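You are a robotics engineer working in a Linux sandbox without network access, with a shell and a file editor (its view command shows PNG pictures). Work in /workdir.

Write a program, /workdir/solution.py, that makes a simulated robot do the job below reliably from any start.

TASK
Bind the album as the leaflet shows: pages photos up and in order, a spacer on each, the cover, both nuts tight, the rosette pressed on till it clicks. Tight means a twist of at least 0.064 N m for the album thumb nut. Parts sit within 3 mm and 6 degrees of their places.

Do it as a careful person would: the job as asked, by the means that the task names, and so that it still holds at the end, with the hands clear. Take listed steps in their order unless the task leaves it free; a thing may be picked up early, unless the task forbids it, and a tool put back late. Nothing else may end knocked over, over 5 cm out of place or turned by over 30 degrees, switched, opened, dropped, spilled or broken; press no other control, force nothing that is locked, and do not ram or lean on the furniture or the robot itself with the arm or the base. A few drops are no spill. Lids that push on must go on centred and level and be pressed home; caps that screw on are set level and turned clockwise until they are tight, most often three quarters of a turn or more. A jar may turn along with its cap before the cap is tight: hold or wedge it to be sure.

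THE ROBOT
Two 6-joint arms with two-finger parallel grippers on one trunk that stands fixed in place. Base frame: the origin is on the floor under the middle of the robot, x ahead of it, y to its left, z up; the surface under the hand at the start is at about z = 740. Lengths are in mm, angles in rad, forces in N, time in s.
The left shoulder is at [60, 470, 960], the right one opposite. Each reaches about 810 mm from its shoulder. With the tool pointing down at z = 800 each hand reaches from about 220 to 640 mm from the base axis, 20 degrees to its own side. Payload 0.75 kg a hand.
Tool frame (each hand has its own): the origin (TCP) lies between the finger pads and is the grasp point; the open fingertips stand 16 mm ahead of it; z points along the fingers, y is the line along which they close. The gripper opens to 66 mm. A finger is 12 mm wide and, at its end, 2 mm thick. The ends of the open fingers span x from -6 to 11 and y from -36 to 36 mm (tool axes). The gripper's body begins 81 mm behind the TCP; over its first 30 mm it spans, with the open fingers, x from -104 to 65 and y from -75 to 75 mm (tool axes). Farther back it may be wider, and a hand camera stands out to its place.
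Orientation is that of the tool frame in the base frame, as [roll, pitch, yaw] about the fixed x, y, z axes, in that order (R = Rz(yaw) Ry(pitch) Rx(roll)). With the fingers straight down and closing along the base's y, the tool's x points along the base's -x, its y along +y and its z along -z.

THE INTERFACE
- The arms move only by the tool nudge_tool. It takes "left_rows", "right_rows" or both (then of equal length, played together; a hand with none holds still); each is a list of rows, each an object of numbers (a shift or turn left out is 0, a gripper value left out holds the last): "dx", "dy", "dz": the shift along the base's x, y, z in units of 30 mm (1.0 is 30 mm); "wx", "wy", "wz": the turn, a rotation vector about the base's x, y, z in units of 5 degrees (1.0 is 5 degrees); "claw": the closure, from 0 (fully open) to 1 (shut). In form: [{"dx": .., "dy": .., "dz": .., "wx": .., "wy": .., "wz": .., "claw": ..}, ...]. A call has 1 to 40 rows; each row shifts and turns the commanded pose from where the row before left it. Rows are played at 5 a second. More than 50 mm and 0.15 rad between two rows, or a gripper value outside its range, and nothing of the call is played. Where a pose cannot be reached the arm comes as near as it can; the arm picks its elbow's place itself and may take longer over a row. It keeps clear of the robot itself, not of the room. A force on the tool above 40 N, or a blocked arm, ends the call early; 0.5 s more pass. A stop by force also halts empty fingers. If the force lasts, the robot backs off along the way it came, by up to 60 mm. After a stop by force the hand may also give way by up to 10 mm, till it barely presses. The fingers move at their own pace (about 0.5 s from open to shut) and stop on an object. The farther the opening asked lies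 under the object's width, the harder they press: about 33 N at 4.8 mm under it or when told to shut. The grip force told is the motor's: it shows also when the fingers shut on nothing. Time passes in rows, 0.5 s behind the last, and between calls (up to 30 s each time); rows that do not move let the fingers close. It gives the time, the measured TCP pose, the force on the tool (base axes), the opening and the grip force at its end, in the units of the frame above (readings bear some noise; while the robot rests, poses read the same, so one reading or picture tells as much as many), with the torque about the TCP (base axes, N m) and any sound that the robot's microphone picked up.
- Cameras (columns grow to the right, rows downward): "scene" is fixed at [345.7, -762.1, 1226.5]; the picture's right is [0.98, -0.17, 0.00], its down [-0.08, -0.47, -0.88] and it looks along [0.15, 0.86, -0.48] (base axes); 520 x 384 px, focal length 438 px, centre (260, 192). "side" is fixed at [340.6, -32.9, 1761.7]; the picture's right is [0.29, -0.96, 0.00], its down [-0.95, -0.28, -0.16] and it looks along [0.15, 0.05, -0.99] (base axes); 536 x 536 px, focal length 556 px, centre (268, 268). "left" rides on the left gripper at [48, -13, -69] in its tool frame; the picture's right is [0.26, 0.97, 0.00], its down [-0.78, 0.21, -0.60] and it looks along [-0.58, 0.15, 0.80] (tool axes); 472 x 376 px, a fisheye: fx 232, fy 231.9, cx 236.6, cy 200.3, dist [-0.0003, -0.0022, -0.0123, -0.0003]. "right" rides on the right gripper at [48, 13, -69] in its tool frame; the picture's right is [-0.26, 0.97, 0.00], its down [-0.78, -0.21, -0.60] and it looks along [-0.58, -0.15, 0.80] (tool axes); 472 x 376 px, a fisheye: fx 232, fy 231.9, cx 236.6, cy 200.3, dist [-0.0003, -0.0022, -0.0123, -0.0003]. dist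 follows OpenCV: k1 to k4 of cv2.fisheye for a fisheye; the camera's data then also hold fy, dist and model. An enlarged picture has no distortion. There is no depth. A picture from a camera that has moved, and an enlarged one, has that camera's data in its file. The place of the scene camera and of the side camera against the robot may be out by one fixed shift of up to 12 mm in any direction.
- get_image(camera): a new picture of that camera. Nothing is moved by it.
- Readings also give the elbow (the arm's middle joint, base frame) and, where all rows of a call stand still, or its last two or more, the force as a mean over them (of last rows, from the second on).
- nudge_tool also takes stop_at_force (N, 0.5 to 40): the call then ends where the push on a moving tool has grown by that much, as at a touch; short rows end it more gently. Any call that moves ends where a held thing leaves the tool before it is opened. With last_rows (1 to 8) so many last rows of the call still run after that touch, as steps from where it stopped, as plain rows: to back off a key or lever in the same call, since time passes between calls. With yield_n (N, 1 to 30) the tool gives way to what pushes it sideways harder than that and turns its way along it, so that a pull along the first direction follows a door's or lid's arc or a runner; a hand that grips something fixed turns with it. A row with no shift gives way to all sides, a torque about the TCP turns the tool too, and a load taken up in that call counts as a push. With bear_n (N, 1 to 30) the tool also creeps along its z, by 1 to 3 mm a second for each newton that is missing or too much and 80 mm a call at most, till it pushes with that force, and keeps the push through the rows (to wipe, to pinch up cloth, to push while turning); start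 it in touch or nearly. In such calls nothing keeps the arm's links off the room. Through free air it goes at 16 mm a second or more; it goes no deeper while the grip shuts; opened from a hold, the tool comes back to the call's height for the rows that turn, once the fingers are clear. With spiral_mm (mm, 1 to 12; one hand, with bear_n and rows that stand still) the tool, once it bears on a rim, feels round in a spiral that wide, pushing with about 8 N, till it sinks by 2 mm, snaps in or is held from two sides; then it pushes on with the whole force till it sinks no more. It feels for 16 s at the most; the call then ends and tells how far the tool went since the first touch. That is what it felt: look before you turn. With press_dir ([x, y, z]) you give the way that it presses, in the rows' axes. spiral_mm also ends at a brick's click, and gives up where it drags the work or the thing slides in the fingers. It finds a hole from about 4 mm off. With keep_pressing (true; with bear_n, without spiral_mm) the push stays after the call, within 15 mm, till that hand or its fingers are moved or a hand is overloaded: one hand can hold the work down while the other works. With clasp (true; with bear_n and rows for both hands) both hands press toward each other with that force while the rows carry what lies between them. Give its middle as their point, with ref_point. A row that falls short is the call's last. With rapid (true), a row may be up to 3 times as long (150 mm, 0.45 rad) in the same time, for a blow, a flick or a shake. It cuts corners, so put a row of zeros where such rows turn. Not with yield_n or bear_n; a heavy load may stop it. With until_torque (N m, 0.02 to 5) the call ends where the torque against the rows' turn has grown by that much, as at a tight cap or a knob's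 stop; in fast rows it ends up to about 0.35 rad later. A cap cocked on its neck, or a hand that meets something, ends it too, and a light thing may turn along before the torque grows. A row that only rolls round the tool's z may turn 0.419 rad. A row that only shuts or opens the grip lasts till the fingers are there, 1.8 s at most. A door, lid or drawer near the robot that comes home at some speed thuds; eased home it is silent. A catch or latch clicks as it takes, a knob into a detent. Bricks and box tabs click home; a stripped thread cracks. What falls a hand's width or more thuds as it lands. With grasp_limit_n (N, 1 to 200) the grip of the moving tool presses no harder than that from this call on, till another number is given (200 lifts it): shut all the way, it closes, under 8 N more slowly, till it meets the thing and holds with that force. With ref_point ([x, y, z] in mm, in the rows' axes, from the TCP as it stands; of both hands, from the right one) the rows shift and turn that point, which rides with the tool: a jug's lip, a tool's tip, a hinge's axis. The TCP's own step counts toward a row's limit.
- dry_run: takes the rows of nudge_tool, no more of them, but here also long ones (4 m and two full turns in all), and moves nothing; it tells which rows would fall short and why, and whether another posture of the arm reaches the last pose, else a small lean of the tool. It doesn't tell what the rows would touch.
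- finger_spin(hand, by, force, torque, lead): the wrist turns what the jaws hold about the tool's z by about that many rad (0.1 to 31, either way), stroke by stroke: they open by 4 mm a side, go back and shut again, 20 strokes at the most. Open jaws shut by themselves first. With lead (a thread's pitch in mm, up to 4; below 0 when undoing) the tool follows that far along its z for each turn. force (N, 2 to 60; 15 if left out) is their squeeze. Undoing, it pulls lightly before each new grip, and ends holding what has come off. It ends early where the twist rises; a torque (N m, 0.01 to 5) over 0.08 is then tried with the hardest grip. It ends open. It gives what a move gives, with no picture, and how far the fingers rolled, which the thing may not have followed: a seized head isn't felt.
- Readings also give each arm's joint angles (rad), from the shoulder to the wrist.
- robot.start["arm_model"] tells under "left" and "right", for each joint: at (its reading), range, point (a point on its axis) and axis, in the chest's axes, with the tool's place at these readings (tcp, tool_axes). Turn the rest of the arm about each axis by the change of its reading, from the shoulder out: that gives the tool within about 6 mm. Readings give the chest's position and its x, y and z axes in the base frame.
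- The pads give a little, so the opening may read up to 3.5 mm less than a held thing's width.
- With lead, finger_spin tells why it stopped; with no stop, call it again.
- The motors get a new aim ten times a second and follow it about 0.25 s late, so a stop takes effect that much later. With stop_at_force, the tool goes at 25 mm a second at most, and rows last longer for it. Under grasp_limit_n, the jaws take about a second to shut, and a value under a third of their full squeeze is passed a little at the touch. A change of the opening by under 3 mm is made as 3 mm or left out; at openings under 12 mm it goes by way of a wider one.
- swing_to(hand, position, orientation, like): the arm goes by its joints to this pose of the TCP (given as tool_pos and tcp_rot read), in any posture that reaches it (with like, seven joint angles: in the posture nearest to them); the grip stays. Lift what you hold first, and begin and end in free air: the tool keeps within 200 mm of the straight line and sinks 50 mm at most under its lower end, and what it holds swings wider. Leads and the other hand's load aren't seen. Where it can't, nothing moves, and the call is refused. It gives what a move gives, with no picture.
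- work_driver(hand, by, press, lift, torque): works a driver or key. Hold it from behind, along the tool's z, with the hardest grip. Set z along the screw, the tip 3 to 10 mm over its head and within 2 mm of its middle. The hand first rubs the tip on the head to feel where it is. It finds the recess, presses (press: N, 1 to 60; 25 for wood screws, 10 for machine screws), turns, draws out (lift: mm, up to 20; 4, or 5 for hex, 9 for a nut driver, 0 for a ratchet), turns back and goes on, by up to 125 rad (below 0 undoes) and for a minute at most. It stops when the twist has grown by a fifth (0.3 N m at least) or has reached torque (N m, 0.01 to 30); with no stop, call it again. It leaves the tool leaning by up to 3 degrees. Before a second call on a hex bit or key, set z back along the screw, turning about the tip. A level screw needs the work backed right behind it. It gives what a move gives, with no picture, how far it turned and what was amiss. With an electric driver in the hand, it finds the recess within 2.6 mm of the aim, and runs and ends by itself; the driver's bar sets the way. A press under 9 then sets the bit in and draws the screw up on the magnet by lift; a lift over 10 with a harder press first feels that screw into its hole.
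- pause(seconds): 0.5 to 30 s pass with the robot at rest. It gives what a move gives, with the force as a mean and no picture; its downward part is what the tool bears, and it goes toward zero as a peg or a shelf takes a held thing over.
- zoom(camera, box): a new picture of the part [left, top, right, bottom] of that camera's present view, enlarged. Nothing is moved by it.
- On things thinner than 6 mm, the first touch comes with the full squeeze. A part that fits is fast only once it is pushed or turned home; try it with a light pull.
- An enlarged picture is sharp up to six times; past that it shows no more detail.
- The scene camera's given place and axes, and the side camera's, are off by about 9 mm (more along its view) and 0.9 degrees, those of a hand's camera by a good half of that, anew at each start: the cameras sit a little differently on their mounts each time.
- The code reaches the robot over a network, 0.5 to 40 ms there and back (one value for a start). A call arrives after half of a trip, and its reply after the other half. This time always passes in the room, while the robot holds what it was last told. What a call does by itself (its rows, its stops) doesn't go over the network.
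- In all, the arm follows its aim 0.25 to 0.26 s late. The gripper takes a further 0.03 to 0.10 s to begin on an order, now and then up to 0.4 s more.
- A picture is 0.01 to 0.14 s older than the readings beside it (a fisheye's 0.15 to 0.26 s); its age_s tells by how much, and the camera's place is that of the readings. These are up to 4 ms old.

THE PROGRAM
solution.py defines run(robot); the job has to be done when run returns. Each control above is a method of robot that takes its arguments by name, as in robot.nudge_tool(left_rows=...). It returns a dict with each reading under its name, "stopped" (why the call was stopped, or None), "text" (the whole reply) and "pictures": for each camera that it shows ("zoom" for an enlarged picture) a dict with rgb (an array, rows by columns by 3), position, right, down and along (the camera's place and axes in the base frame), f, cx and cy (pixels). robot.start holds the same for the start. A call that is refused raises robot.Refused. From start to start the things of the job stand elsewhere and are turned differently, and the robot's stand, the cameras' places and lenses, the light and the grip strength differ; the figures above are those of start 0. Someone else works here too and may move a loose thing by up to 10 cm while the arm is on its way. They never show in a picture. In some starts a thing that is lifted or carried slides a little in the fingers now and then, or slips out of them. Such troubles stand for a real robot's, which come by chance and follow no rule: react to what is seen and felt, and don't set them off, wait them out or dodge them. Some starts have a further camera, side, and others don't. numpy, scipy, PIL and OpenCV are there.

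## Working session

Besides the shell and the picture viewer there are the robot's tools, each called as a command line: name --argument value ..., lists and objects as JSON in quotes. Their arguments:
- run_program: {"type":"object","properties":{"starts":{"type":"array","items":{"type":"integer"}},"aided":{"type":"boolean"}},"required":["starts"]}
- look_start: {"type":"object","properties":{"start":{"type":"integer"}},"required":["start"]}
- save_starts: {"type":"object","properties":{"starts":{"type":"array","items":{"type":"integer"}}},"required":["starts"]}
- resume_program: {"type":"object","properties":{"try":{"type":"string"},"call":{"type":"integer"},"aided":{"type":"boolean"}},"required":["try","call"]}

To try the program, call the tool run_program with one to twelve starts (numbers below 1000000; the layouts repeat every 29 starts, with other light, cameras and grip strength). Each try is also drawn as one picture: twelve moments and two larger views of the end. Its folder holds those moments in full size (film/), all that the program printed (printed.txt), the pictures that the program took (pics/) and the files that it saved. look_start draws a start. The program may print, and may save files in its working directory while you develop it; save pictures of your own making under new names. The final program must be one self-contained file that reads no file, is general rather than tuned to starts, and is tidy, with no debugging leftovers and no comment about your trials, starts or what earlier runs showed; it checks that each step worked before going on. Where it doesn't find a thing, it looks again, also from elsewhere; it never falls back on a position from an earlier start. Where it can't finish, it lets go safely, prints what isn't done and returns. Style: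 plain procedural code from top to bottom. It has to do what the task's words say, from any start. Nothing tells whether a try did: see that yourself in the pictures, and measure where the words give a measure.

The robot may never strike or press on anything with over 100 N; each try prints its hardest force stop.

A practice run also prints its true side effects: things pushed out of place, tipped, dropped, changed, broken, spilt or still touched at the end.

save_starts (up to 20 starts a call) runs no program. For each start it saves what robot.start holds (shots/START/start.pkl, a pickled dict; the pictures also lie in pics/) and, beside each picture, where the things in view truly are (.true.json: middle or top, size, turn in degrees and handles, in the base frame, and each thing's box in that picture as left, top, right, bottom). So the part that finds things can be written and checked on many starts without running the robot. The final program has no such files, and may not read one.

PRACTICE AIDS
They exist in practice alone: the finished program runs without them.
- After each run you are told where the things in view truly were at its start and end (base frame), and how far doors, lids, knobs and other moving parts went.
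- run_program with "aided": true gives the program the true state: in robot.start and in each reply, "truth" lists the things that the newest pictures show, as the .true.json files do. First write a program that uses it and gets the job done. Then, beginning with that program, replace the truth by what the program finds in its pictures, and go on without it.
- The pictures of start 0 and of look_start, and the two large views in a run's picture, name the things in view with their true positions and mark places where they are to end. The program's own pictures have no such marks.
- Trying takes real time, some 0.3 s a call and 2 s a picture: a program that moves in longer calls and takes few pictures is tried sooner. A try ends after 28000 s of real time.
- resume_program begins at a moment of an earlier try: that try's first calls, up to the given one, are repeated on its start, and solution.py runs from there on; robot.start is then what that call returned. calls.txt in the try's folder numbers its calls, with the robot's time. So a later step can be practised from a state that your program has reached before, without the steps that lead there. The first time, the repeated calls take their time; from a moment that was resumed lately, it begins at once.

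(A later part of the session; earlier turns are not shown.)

```bash
cd /workdir && cat a_core.py
```

```text
import functools
import itertools
from types import SimpleNamespace

import cv2
import numpy as np
from scipy import ndimage, optimize, stats
from scipy.spatial.transform import Rotation

BOARD_HALF = np.array([160.0, 380.0])
BOARD_HEIGHT = 746.0
TABLE = -6.0
ASKEW = -2.0
GRID = 25.4
BROWN = np.array([115.0, 83.0, 56.0])
UP = np.array([0.0, 0.0, 1.0])
TURNING = [0, 1, 3, 4, 5, 6]
SAG = np.array([0, 23, 10, 0, 0, 0]) / 1000
BAND = np.array([2.5, 15, 8, 3, 3, 3]) / 1000
RUN_UP = np.array([5, 20, 18, 12, 12, 12]) / 1000
STIFFNESS = np.array([43, 265, 227, 10, 70, 10])
SAFE = 64.0
PIXEL = 2.0
HANDOVER = 6.0
POST_X, POST_Y, POST_TOP = 40.0, 20.0, 38.0
LEDGE = 30.0
STUD_Y = -8.5
PITCH = 0.8
TIGHT = 0.064
LEANS = (0, 10, 18, 25, 31, 36, 39, 42, 44)
PAGE_ORDER = ("red", "cream", "green", "pink", "blue")

world = SimpleNamespace(robot=None, arms={}, things=[], fixtures=[], album=None, stack=3.0,
                        snapped=False, view=None, in_hand=None)


class Trouble(Exception):
    """Something that the program cannot put right."""


# ---------------------------------------------------------------- geometry

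def rot(vector):
    return cv2.Rodrigues(np.array(vector, float))[0]


def frame(axes, place):
    pose = np.eye(4)
    pose[:3, :3], pose[:3, 3] = axes, place
    return pose


def flat(x, y, z, yaw=0.0):
    return frame(rot([0, 0, yaw]), [x, y, z])


def inv(pose):
    return frame(pose[:3, :3].T, -pose[:3, :3].T @ pose[:3, 3])


def apply(pose, points):
    return np.asarray(points, float) @ pose[:3, :3].T + pose[:3, 3]


def gap(start, end):
    """Shift and rotation vector that lead from one pose to another."""
    return np.r_[end[:3, 3] - start[:3, 3], Rotation.from_matrix(end[:3, :3] @ start[:3, :3].T).as_rotvec()]


def shifted(pose, step):
    return frame(rot(step[3:]) @ pose[:3, :3], pose[:3, 3] + step[:3])


def raised(pose, height):
    return frame(pose[:3, :3], pose[:3, 3] + height * UP)


def heading(pose):
    return np.arctan2(pose[1, 0], pose[0, 0])


def wrap(angle):
    return (angle + np.pi) % (2 * np.pi) - np.pi


def leaning(place, yaw, lean):
    """Tool pose with the fingers pointing down and, by lean degrees, toward yaw; the camera is on top."""
    return frame(rot([0, 0, yaw]) @ rot([0, -np.radians(lean), 0]) @ np.diag([1.0, -1.0, -1.0]), place)


def angle_about(axis, u, v):
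    return np.arctan2(np.linalg.det([axis, u, v]), u @ v - (axis @ u) * (axis @ v))


# -------------------------------------------------------------- kinematics

def forward(arm, q):
    pose = np.eye(4)
    for axis, point, turn in zip(arm.axes, arm.points, q - arm.at):
        axes = rot(axis * turn)
        pose = pose @ frame(axes, point - axes @ point)
    return pose @ arm.home


def inverse(arm, pose):
    """Joint angles for a pose as the motors read it, elbow up; the arm stretches toward what is too far."""
    axes, (shoulder, elbow, wrist) = arm.axes, arm.points[[1, 2, 4]]
    motion = pose @ inv(arm.home)
    goal, upper, fore = apply(motion, wrist) - shoulder, shoulder - elbow, wrist - elbow
    bend = angle_about(axes[2], fore, upper)
    cosine = (upper @ upper + fore @ fore - goal @ goal) / 2 / np.linalg.norm(upper) / np.linalg.norm(fore)
    d = np.zeros(6)
    d[2] = bend - np.sign(bend) * np.arccos(np.clip(cosine, -1, 1))
    d[0] = angle_about(axes[0], wrist - shoulder, goal)
    d[1] = angle_about(axes[1], rot(axes[2] * d[2]) @ fore - upper, goal @ rot(axes[0] * d[0]))
    rest = (rot(axes[0] * d[0]) @ rot(axes[1] * d[1]) @ rot(axes[2] * d[2])).T @ motion[:3, :3]
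    bend = angle_about(axes[4], axes[5], axes[3])
    d[4] = bend - np.sign(bend) * np.arccos(np.clip(axes[3] @ rest @ axes[5], -1, 1))
    d[3] = angle_about(axes[3], rot(axes[4] * d[4]) @ axes[5], rest @ axes[5])
    d[5] = angle_about(axes[5], axes[4], (rot(axes[3] * d[3]) @ rot(axes[4] * d[4])).T @ rest @ axes[4])
    return wrap(arm.at + d)


def tip_pose(arm, q=None, calib=None):
    """True pose of the point between the fingertips, in the board's frame."""
    q, calib = arm.q if q is None else q, arm.calib if calib is None else calib
    return frame(rot(calib[3:6]), calib[:3]) @ forward(arm, q + calib[6:12]) @ flat(*calib[12:])


def joints_for(arm, tip):
    calib = arm.calib
    return inverse(arm, inv(frame(rot(calib[3:6]), calib[:3])) @ tip @ flat(*-calib[12:])) - calib[6:12]


def read_pose(reply, name):
    return frame(Rotation.from_euler('xyz', reply[name + '_tcp_rot']).as_matrix(), reply[name + '_tool_pos'])


def note(reply):
    """Takes both arms' state from a reply; joint and tool readings are merged."""
    for name, arm in world.arms.items():
        q = np.array(reply[name + '_joint angles'])[TURNING]
        pose, weight = forward(arm, q), np.repeat([1 / 0.2, 1 / 0.0007], 3)
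        slope = np.array([gap(pose, forward(arm, q + 1e-3 * e)) * weight / 1e-3 for e in np.eye(6)])
        arm.q = q + np.linalg.solve(slope @ slope.T + np.eye(6) / 0.0007 ** 2,
                                    slope @ (gap(pose, read_pose(reply, name)) * weight))
        arm.opening = reply[name + '_opening']
    world.snapped |= any(line.startswith('heard') and ('snap' in line or 'click' in line)
                         for line in reply.get('text', '').splitlines())
    return reply


def make_arm(start, name):
    model = start['arm_model'][name]
    chest = frame(np.array(start['chest axes']).T, start['chest position'])
    axes = np.array(model['axis'])[TURNING] @ chest[:3, :3].T
    tool = Rotation.from_matrix(np.array(model['tool_axes']).T).as_matrix()
    return SimpleNamespace(
        name=name, side=1 if name == 'left' else -1, axes=axes / np.linalg.norm(axes, axis=1)[:, None],
        points=apply(chest, np.array(model['point'])[TURNING]), at=np.array(model['at'])[TURNING],
        limits=np.array(model['range'])[TURNING], home=chest @ frame(tool, model['tcp']),
        calib=np.r_[0, 0, -BOARD_HEIGHT, np.zeros(9), 1, 0, 14.5],
        spread=np.diag(np.r_[60, 60, 5, 0.004, 0.004, 0.1, 0.001, [0.03] * 5, 2, 1, 2] ** 2),
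        felt=[(np.full(6, 9), np.full(6, way), SAG - way * BAND) for way in (1, -1)],
        q=None, aim=None, sure=False, parked=False, held=None, taken=None, hold=None, opening=None, mount=None, seen_at=None, gain=np.ones(3))


# ------------------------------------------------------------------ motion

def play(arm, aims, openings, **options):
    """Sends the motors through a list of joint aims, one a row. A stop leaves their aim unknown."""
    rows, pose = [], forward(arm, arm.aim)
    for aim, opening in zip(aims, openings):
        aim = np.clip(aim, arm.limits[:, 0] + 0.01, arm.limits[:, 1] - 0.01)
        step, pose = gap(pose, forward(arm, aim)), forward(arm, aim)
        count = int(max(np.linalg.norm(step[:3]) / 48, np.linalg.norm(step[3:]) / 0.145)) + 1
        values = (np.r_[step[:3] / 30, np.degrees(step[3:]) / 5] / count).tolist()
        values += [] if opening is None else [float(1 - opening / 66)]
        rows += [dict(zip(('dx', 'dy', 'dz', 'wx', 'wy', 'wz', 'claw'), values))] * count
    for first in range(0, len(rows), 40):
        reply = note(world.robot.nudge_tool(**{arm.name + '_rows': rows[first:first + 40]}, yield_n=30, **options))
        arm.aim, arm.sure = aim, arm.sure and not reply['stopped']
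        if reply['stopped']:
            arm.aim = arm.q - hang(arm, arm.q)[0]
            break
    return reply


def hang(arm, q):
    """How far each joint sags from its aim, and its dead band, as felt in postures like this one."""
    postures, ways, lags = np.array(arm.felt).transpose(1, 0, 2)
    weight = abs(ways) * (0.03 + np.exp(-((postures - q)[:, :3] ** 2).sum(1, keepdims=True) / 0.1))
    ahead, back = ((weight * lags * side).sum(0) / (weight * side).sum(0) for side in (ways > 0, ways < 0))
    return (ahead + back) / 2, np.maximum(back - ahead, 0) / 2


def spaced(arm, path, pace, turn=0.09):
    """Postures along a path of postures, about pace mm apart, with a gentle start and end."""
    poses = [forward(arm, q) for q in path]
    steps = [gap(a, b) for a, b in zip(poses, poses[1:])]
    length = [max(np.linalg.norm(s[:3]) / pace, np.linalg.norm(s[3:]) / turn, abs(d).max() / turn / 2, 1e-6)
              for s, d in zip(steps, np.diff(path, axis=0))]
    marks = np.r_[0, np.cumsum(length)]
    share = np.linspace(0, 1, int(marks[-1] * 1.5) + 3)[1:]
    share = share * share * (3 - 2 * share)
    return list(np.array([np.interp(share * marks[-1], marks, joint) for joint in np.transpose(path)]).T)


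def aims_for(arm, postures):
    """Motor aims that make up for sag and friction along postures, and the way each joint last went."""
    aims, way, last = [], np.zeros(6), arm.q
    for q in postures:
        moved = abs(q - last) > 0.0015
        way, last = np.where(moved, np.sign(q - last), way), np.where(moved, q, last)
        sag, band = hang(arm, q)
        aims.append(q - sag + way * band)
    return aims, way


def follow(arm, postures, free=True, opening=None, after=0, **options):
    """Goes through postures and ends with the joints at ease. In free air it learns how they hang."""
    aims, way = aims_for(arm, postures)
    start, end = arm.q, postures[-1]
    openings = [None] * after + [opening] * (len(aims) + 3 - after)
    reply = play(arm, aims + [aims[-1]] * 2 + [end - hang(arm, end)[0]], openings, **options)
    if free and arm.sure:
        moved = np.ptp([start] + postures, axis=0) > 0.004
        arm.felt.append((arm.q, way * moved * (aims[-1] < arm.limits[:, 1] - 0.01), arm.q - aims[-1]))
    return reply


def swing(arm, q):
    """Goes to a posture through free air; this also makes the motors' aim known."""
    pose = forward(arm, q)
    try:
        reply = note(world.robot.swing_to(
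            hand=arm.name, position=pose[:3, 3].tolist(), like=np.insert(q, 2, 0).tolist(),
            orientation=Rotation.from_matrix(pose[:3, :3]).as_euler('xyz').tolist()))
    except world.robot.Refused as e:
        print('  REFUSED', e)
        return
    arm.aim, arm.sure = q, not reply['stopped']


def line(arm, start, goal):
    """Postures along a short straight move. The elbow's friction costs most, so the others stand in for it."""
    here, path, others = tip_pose(arm, start), [start], np.delete(np.eye(6), 2, 0)
    weight = np.repeat([10, 200], 3)
    for share in np.linspace(0, 1, 5)[1:]:
        q, target = path[-1], shifted(here, gap(here, goal) * share)
        for _ in range(2):
            pose = tip_pose(arm, q)
            slope = np.array([gap(pose, tip_pose(arm, q + 1e-3 * e)) * weight / 1e-3 for e in others])
            q = q + np.linalg.solve(slope @ slope.T + 400 * np.eye(5), slope @ (gap(pose, target) * weight)) @ others
        path.append(q)
    if np.linalg.norm(gap(tip_pose(arm, q), goal)[3:]) > 0.025:
        return [start] + [joints_for(arm, shifted(here, gap(here, goal) * share)) for share in (0.25, 0.5, 0.75, 1)]
    return path


def glide(arm, goal, pace=5, **options):
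    """A short straight move of the fingertips."""
    return follow(arm, spaced(arm, line(arm, arm.q, goal), pace), **options)


def wriggling(arm, path, pace=0.35):
    """Postures that creep along a path while the tool sways by a millimetre, so that holes find their posts."""
    postures = np.array(spaced(arm, path, pace))
    phase = 2 * np.pi * np.arange(len(postures))[::-1]
    return list(postures + np.outer(np.sin(phase / 9), [0.0022, 0, 0, 0, 0, 0])
                + np.outer(np.sin(phase / 6), [0, 0, 0, 0, 0.007, 0]))


def wriggle(arm, goal, pace=0.35):
    follow(arm, wriggling(arm, line(arm, arm.q, goal), pace), free=False)


def come_down(arm, goal, bias=0, depth=0, sway=False):
    """Comes down on a pose with all joints on the move, which repeats best, and goes depth mm on.

    Returns the bias on the joints that would have met the pose."""
    onward = line(arm, joints_for(arm, goal), raised(goal, -max(depth, 8)))
    start = onward[0] - np.where(onward[-1] - onward[0] < -0.002, -RUN_UP, RUN_UP)
    postures = spaced(arm, [arm.q, start + bias], 8)
    if sway:
        postures += spaced(arm, np.array([start] + onward[:2]) + bias, 4) + wriggling(arm, np.array(onward[1:]) + bias)
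    else:
        postures += spaced(arm, np.array([start] + onward[:5 if depth else 1]) + bias, 4)
    follow(arm, postures, free=False)
    return bias + onward[0] - arm.q


def crossing(arm, start, end, heights):
    """Postures that lead by the joints from one to another, with the fingertips at these heights."""
    path = np.linspace(start, end, len(heights))
    for q, height in zip(path, heights):
        for _ in range(2):
            z = tip_pose(arm, q)[2, 3]
            q[1] += 0.01 * (height - z) / (tip_pose(arm, q + [0, 0.01, 0, 0, 0, 0])[2, 3] - z)
    return list(path)


def travel(arm, goal, height=SAFE, opening=None):
    """Rises to a safe height, crosses over and comes down on a pose. A load is carried low, in case it falls."""
    if not arm.sure:
        here = tip_pose(arm)
        follow(arm, spaced(arm, line(arm, arm.q, raised(here, max(height + 30 - here[2, 3], 0))), 12))
        swing(arm, arm.q)
    here, end = tip_pose(arm), joints_for(arm, goal)
    if arm.held is None:
        heights, pace = np.linspace(max(height, here[2, 3]), max(height, goal[2, 3] + 8), 12), 36
    else:
        heights, pace = carrying_heights(arm, crossing(arm, arm.q, end, np.full(12, 40))), 26
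        heights[0], heights[-1] = max(heights[0], here[2, 3]), max(heights[-1], goal[2, 3] + 8)
    lift = line(arm, arm.q, raised(here, heights[0] - here[2, 3]))
    drop = line(arm, end, raised(goal, heights[-1] - goal[2, 3]))[::-1]
    rise = spaced(arm, lift, 12) if heights[0] > here[2, 3] + 3 else []
    follow(arm, rise + spaced(arm, crossing(arm, lift[-1], drop[0], heights), pace, 0.12) + spaced(arm, drop, 12),
           opening=opening, after=len(rise))
    if arm.sure:
        swing(arm, arm.aim)


def grip(arm, opening, limit=200):
    claw = float(np.clip(1 - opening / 66, 0, 1))
    return note(world.robot.nudge_tool(**{arm.name + '_rows': [{'claw': claw}, {}]}, grasp_limit_n=limit))


def feel_friction(arm):
    """Feels each joint's dead band by coming to one posture from both sides."""
    middle = arm.q
    for way in (1, -1, 1, -1):
        far = middle - way * np.array([12, 45, -30, 15, 15, 15]) / 1000
        follow(arm, spaced(arm, [arm.q, far], 25) + spaced(arm, [far, middle], 10))


# ----------------------------------------------------------------- cameras

def given_pose(picture):
    axes = np.array([picture['right'], picture['down'], picture['along']]).T
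    return frame(Rotation.from_matrix(axes).as_matrix(), picture['position'])


def project(picture, points):
    """Pixels of points given in the camera's frame."""
    off_axis = np.hypot(points[..., 0], points[..., 1]) + 1e-9
    angle = np.arctan2(off_axis, points[..., 2])
    if 'dist' in picture:
        radius = angle * np.polyval(np.r_[picture['dist'][::-1], 1], angle ** 2)
    else:
        radius = np.tan(angle)
    scale = np.where(angle < 1.06, radius, 50) / off_axis
    return np.stack([picture['f'] * scale * points[..., 0] + picture['cx'] - 0.5,
                     picture.get('fy', picture['f']) * scale * points[..., 1] + picture['cy'] - 0.5], -1)


def rays(picture, pixels):
    """Directions, in the camera's frame, of fisheye pixels."""
    plane = (pixels + 0.5 - [picture['cx'], picture['cy']]) / [picture['f'], picture['fy']]
    radius = np.linalg.norm(plane, axis=-1, keepdims=True) + 1e-9
    angle = radius
    for _ in range(4):
        angle = radius / np.polyval(np.r_[picture['dist'][::-1], 1], angle ** 2)
    return np.concatenate([plane / radius * np.sin(angle), np.cos(angle)], -1)


def sample(image, picture, pose, points):
    """Image values at points of a thing whose pose in the camera's frame is given; NaN out of view."""
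    pixels = project(picture, apply(pose, points)).astype(np.float32).reshape(len(points), -1, 2)
    values = cv2.remap(image, pixels[..., 0], pixels[..., 1], cv2.INTER_CUBIC,
                       borderMode=cv2.BORDER_CONSTANT, borderValue=[np.nan] * 4)
    return values.reshape(points.shape[:-1] + image.shape[2:])


def profiles(image, picture, pose, points, along, across, offsets, width):
    """Image values on short lines across an edge, each averaged along the edge."""
    spots = (points[:, None, None] + across[:, None, None] * offsets[:, None, None]
             + along[:, None, None] * np.linspace(-width, width, 7)[:, None])
    return sample(image, picture, pose, spots).mean(2)


def peaks(scores, offsets):
    """Place and height of each row's highest peak; no height where it lies at the row's end."""
    scores = np.nan_to_num(scores)
    index, rows = np.clip(scores.argmax(1), 1, len(offsets) - 2), np.arange(len(scores))
    a, b, c = scores[rows, index - 1], scores[rows, index], scores[rows, index + 1]
    shift = np.clip(0.5 * (a - c) / np.minimum(a - 2 * b + c, -1e-9), -1, 1)
    return offsets[index] + shift * (offsets[1] - offsets[0]), b * (b >= a) * (b >= c)


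def fit_lines(picture, pose_of, prior, spread, guess, points, along, found, noise):
    """Adjusts parameters till a model's edges pass through the points found on them.

    Returns the parameters, their covariance and each point's miss in pixels."""
    pixels = project(picture, apply(pose_of(guess), found))
    weight, steps = np.linalg.inv(spread), np.sqrt(np.diag(spread)) * 1e-3
    for _ in range(5):
        pose = pose_of(guess)
        model = project(picture, apply(pose, points))
        normal = (project(picture, apply(pose, points + 0.3 * along)) - model)[:, ::-1] * [1, -1]
        normal /= np.linalg.norm(normal, axis=1, keepdims=True) + 1e-9
        miss = ((pixels - model) * normal).sum(1)
        slope = np.array([((project(picture, apply(pose_of(guess + step), points)) - model) * normal).sum(1)
                          for step in np.diag(steps)]) / steps[:, None]
        scale = max(noise, 1.5 * np.median(abs(miss)))
        trust = slope / (scale * (1 + (miss / scale) ** 2)) ** 2
        information = trust @ slope.T + weight
        guess = guess + np.linalg.solve(information, trust @ miss + weight @ (prior - guess))
    return guess, np.linalg.inv(information), miss


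def segments(*lines):
    """Points, about so many mm apart, and directions along (start, end, spacing) lines."""
    points, along = [], []
    for start, end, spacing in lines:
        run = np.subtract(end, start, dtype=float)
        count = max(1, round(np.linalg.norm(run) / spacing))
        points += [start + run * (k + 0.5) / count for k in range(count)]
        along += [run / np.linalg.norm(run)] * count
    return np.array(points), np.array(along)


# ------------------------------------------------------------- calibration

def calibrate_mount(arm):
    """Finds where the hand's camera sits, from the open fingers' outline against the bare table."""
    picture = world.robot.zoom(camera=arm.name, box=[120, 80, 360, 272])['pictures']['zoom']
    nominal = inv(forward(arm, arm.q) @ flat(*arm.calib[12:])) @ given_pose(picture)
    lines = []
    for side in (1, -1):
        a, b, c, d, e = (np.array([[11.0, 12.3, -27.4], [4.9, 1.45, 0], [4.9, 0.15, 0], [-4.9, 0.05, 0],
                                   [-14.2, 2.55, -27.4]]) + [0, arm.opening / 2, 0]) * [1, side, 1]
        lines += [(*pair[::side], 1.5) for pair in ((a, b), (c, d), (d, e))]
    points, along = segments(*lines)
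    grey = picture['rgb'].astype(np.float32).mean(2)
    grey /= np.percentile(grey, 75)
    across = np.cross(points - nominal[:3, 3], along)
    across /= np.linalg.norm(across, axis=1, keepdims=True)
    shifts = np.mgrid[-16:17:2, -16:17:2, -16:17:2].reshape(3, -1).T
    outside, inside = (sample(np.minimum(grey, 0.6), picture, inv(nominal), points + across * d - shifts[:, None])
                       for d in (1.2, -1.2))
    shift = np.r_[shifts[np.nan_to_num(outside - inside).sum(1).argmax()], 0, 0, 0]
    spread = np.diag(np.repeat([6.0, 0.008], 3) ** 2)
    for reach in (3, 1.5, 1):
        offsets = np.linspace(-reach, reach, 31)
        values = profiles(grey, picture, inv(shifted(nominal, shift)), points, along, across, offsets, 0.4)
        offset, height = peaks(np.gradient(values, axis=1), offsets)
        ok = height > 0.02
        if ok.sum() < 30:
            return False
        shift, _, miss = fit_lines(picture, lambda s: inv(shifted(nominal, s)), np.zeros(6), spread, shift,
                                   points[ok], along[ok], (points + across * offset[:, None])[ok], 0.5)
    arm.mount = shifted(nominal, shift)
    print('mount', arm.name, shift.round(3), (abs(miss) < 1).sum(), len(points), np.median(abs(miss)))
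    return (abs(miss) < 1).sum() > 0.7 * len(points)


def board_in_camera(arm, calib=None):
    return inv(tip_pose(arm, calib=calib) @ arm.mount)


def find_board(arm):
    """From high up, fits the board's outline; the board's frame is then the frame of all poses."""
    picture = world.robot.get_image(camera=arm.name)['pictures'][arm.name]
    rgb = cv2.GaussianBlur(picture['rgb'].astype(np.float32), (0, 0), 0.8) + 1
    bright = rgb.min(2)
    rgb /= np.median(rgb[(bright > np.percentile(bright, 75)) & (bright < np.percentile(bright, 92))], axis=0)
    red, green, blue = rgb.transpose(2, 0, 1)
    brown = (red > 1.12 * green) & (red < 1.7 * green) & (green > 1.1 * blue) & (green < 1.8 * blue) & (red > 0.2)
    labels, count = ndimage.label(ndimage.binary_opening(brown, iterations=2))
    if not count:
        return False
    board = labels == np.bincount(labels[brown & (labels > 0)]).argmax()
    arm.gain = (BROWN / np.median(picture['rgb'][board], axis=0)).astype(np.float32)
    rim = ndimage.binary_dilation(board) & ~ndimage.binary_fill_holes(board)
    hull = cv2.fillConvexPoly(np.zeros(rim.shape, np.uint8), cv2.convexHull(cv2.findNonZero(board.astype(np.uint8))), 1)
    rim &= ndimage.maximum_filter(blue * (hull == 0), 7) > 0.5
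    if rim.sum() < 200:
        return False
    directions = rays(picture, np.argwhere(rim)[:, ::-1])

    def on_board(calib):
        camera = inv(board_in_camera(arm, calib))
        ways = directions @ camera[:3, :3].T
        return camera[:2, 3] - ways[:, :2] * camera[2, 3] / np.minimum(ways[:, 2:], -0.1)

    start, sigma = arm.calib.copy(), np.sqrt(np.diag(arm.spread))
    corners = cv2.boxPoints(cv2.minAreaRect(on_board(start).astype(np.float32)))
    short = min(corners[1] - corners[0], corners[2] - corners[1], key=np.linalg.norm)
    base = inv(flat(*corners.mean(0), 0, np.arctan(short[1] / short[0]))) @ frame(rot(start[3:6]), start[:3])
    start[:6] = gap(np.eye(4), base)
    fit = optimize.least_squares(
        lambda d: np.r_[(abs(on_board(start + d * sigma)) - BOARD_HALF).max(1) / 3, d], np.zeros(15), loss='soft_l1')
    arm.calib = start + fit.x * sigma
    print('board', arm.name, rim.sum(), np.median(abs(fit.fun)), arm.calib.round(3))
    if not locate(arm, picture).locked:
        return False
    print('rim', np.percentile(abs((abs(on_board(arm.calib)) - BOARD_HALF).max(1)), [50, 75, 90]))
    return np.percentile(abs((abs(on_board(arm.calib)) - BOARD_HALF).max(1)), 88) < 10


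def grid_lines():
    lines = [([i * GRID, (j + 0.1) * GRID, 0], [i * GRID, (j + 0.9) * GRID, 0], 10)
             for i in range(-6, 7) for j in range(-14, 14)]
    lines += [([(i + 0.1) * GRID, j * GRID, 0], [(i + 0.9) * GRID, j * GRID, 0], 10)
              for i in range(-6, 6) for j in range(-14, 15)]
    return segments(*lines)


GRID_POINTS, GRID_ALONG = grid_lines()


def finger_points(opening, depths):
    """Corners of the two fingers' cross-sections at these depths behind their tips."""
    d = np.array(depths, float)[:, None]
    corners = np.stack([[4.9, 4.9, -4.9, -4.9] + d * [0.22, 0.22, -0.34, -0.34],
                        [0, 1.5, 1.5, 0] + d * [0.05, 0.4, 0.4, 0.08] + opening / 2, -d * [1, 1, 1, 1]], -1)
    return [corners.reshape(-1, 3) * [1, side, 1] for side in (1, -1)]


def without_fingers(arm, picture, rgb):
    """The picture with NaN where the fingers hide the view."""
    hidden = np.zeros(rgb.shape[:2], np.uint8)
    for finger in finger_points(arm.opening, np.arange(0, 81, 10)):
        pixels = project(picture, apply(inv(arm.mount), finger)).round().astype(np.int32)
        for first in range(0, len(pixels) - 4, 4):
            cv2.fillConvexPoly(hidden, cv2.convexHull(pixels[first:first + 8]), 1)
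    return np.where(ndimage.binary_dilation(hidden, iterations=2)[..., None], np.nan, rgb).astype(np.float32)


def outline_shift(picture, pose, bare, white):
    """How far from its expected place the board shows, by where its bare top meets the white table."""
    corners = np.array([[1, 1, 0], [-1, 1, 0], [-1, -1, 0], [1, -1, 0], [1, 1, 0]]) * np.r_[BOARD_HALF, 0]
    points, along = segments(*[(a, b, 12) for a, b in zip(corners, corners[1:])])
    shifts, out = np.mgrid[-32:33:2, -32:33:2, 0:1].reshape(3, -1).T, 4 * np.cross(along, UP)
    inside, outside = (sample(image.astype(np.float32), picture, pose, points + step + shifts[:, None])
                       for image, step in ((bare, -out), (white, out)))
    return shifts[(np.nansum(inside * outside, 1) - 0.1 * np.linalg.norm(shifts, axis=1)).argmax()]


def locate(arm, picture):
    """Corrects the arm's calibration by the grid on the board; gives the picture with its true pose."""
    rgb = picture['rgb'].astype(np.float32)
    soft = cv2.GaussianBlur(rgb, (0, 0), 0.8) + 1
    pose = board_in_camera(arm)
    ratio = np.log(soft * arm.gain / BROWN)
    level = ratio.mean(2)
    bare = (abs(ratio - level[..., None]).max(2) < 0.13) & (level > -0.8) & (level < 0.4)
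    ridges = np.clip(cv2.GaussianBlur(level, (0, 0), 0.3) - cv2.GaussianBlur(level, (0, 0), 2.2), -0.1, 0.1)
    ridges = (ridges * ndimage.binary_erosion(bare, iterations=2)).astype(np.float32)
    moved = 0 if arm.seen_at is None else np.linalg.norm(arm.q - arm.seen_at)
    spread = arm.spread + np.diag(np.r_[0.2, 0.2, 0.1, 0, 0, 0.0005, [0.0005 + 0.004 * moved] * 6, 0, 0, 0] ** 2)
    calib, locked = arm.calib.copy(), False
    if tip_pose(arm)[2, 3] > 80:
        calib[:3] -= outline_shift(picture, pose, bare, ratio[..., 2] > 0.8)
    across, pose = np.cross(UP, GRID_ALONG), board_in_camera(arm, calib)
    pixels = project(picture, apply(pose, GRID_POINTS))
    sharp = np.linalg.norm(project(picture, apply(pose, GRID_POINTS + across)) - pixels, axis=1) > 0.45
    shown = sharp & (pixels > 3).all(1) & (pixels < np.array(rgb.shape[1::-1]) - 4).all(1)
    points, along, across = GRID_POINTS[shown], GRID_ALONG[shown], across[shown]
    for reach in (12, 6, 3, 1.5) if len(points) > 30 else ():
        offsets = np.linspace(-reach, reach, int(reach * 6) + 5)
        offset, height = peaks(profiles(ridges, picture, board_in_camera(arm, calib), points, along, across,
                                        offsets, 3), offsets)
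        ok, locked = height > 0.006, False
        ways, shifts = along[ok, :2] > 0.5, (across * offset[:, None])[ok]
        if ways.sum(0).min() < 12:
            break
        common = np.array([np.median(shifts[ways[:, 1], 0]), np.median(shifts[ways[:, 0], 1]), 0])
        calib[:3] -= common
        calib, after, miss = fit_lines(picture, lambda c: board_in_camera(arm, c), arm.calib, spread, calib,
                                       points[ok], along[ok], points[ok] + shifts - common, 0.4)
        good = abs(miss) < 0.4
        locked = (ways[good].sum(0) > np.maximum(0.55 * ways.sum(0), 12)).all()
    if locked:
        if np.linalg.norm(gap(tip_pose(arm), tip_pose(arm, calib=calib))[:3]) > 4: print('  locate', arm.name, good.sum(), good.mean().round(2), np.median(abs(miss)).round(2), (gap(tip_pose(arm), tip_pose(arm, calib=calib)) * [1, 1, 1, 1000, 1000, 1000]).round(1))
        arm.calib, arm.spread, arm.seen_at = calib, after, arm.q
    else:
        print('  NOLOCK', arm.name)
    return SimpleNamespace(picture=picture, rgb=without_fingers(arm, picture, rgb * arm.gain),
                           board=board_in_camera(arm), tip=tip_pose(arm), locked=locked)


def look(arm):
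    return locate(arm, world.robot.get_image(camera=arm.name)['pictures'][arm.name])


def set_up(arm):
    """Turns the hand camera-side up and calibrates it on the fingers and on the board."""
    for x, y in ((270, 190), (230, 280), (250, 110)):
        swing(arm, joints_for(arm, leaning([x, arm.side * y, 110], 0, 30)))
        grip(arm, 66)
        if calibrate_mount(arm):
            break
    else:
        raise Trouble('the fingers of the %s hand could not be made out' % arm.name)
    base = arm.calib
    for x, y in ((420, 100), (380, 180), (470, 40)):
        arm.calib = base
        swing(arm, joints_for(arm, leaning([x, arm.side * y, 190], 0, 33)))
        note(world.robot.pause(seconds=0.5))
        if find_board(arm):
            return feel_friction(arm)
    raise Trouble('the board could not be found')
```

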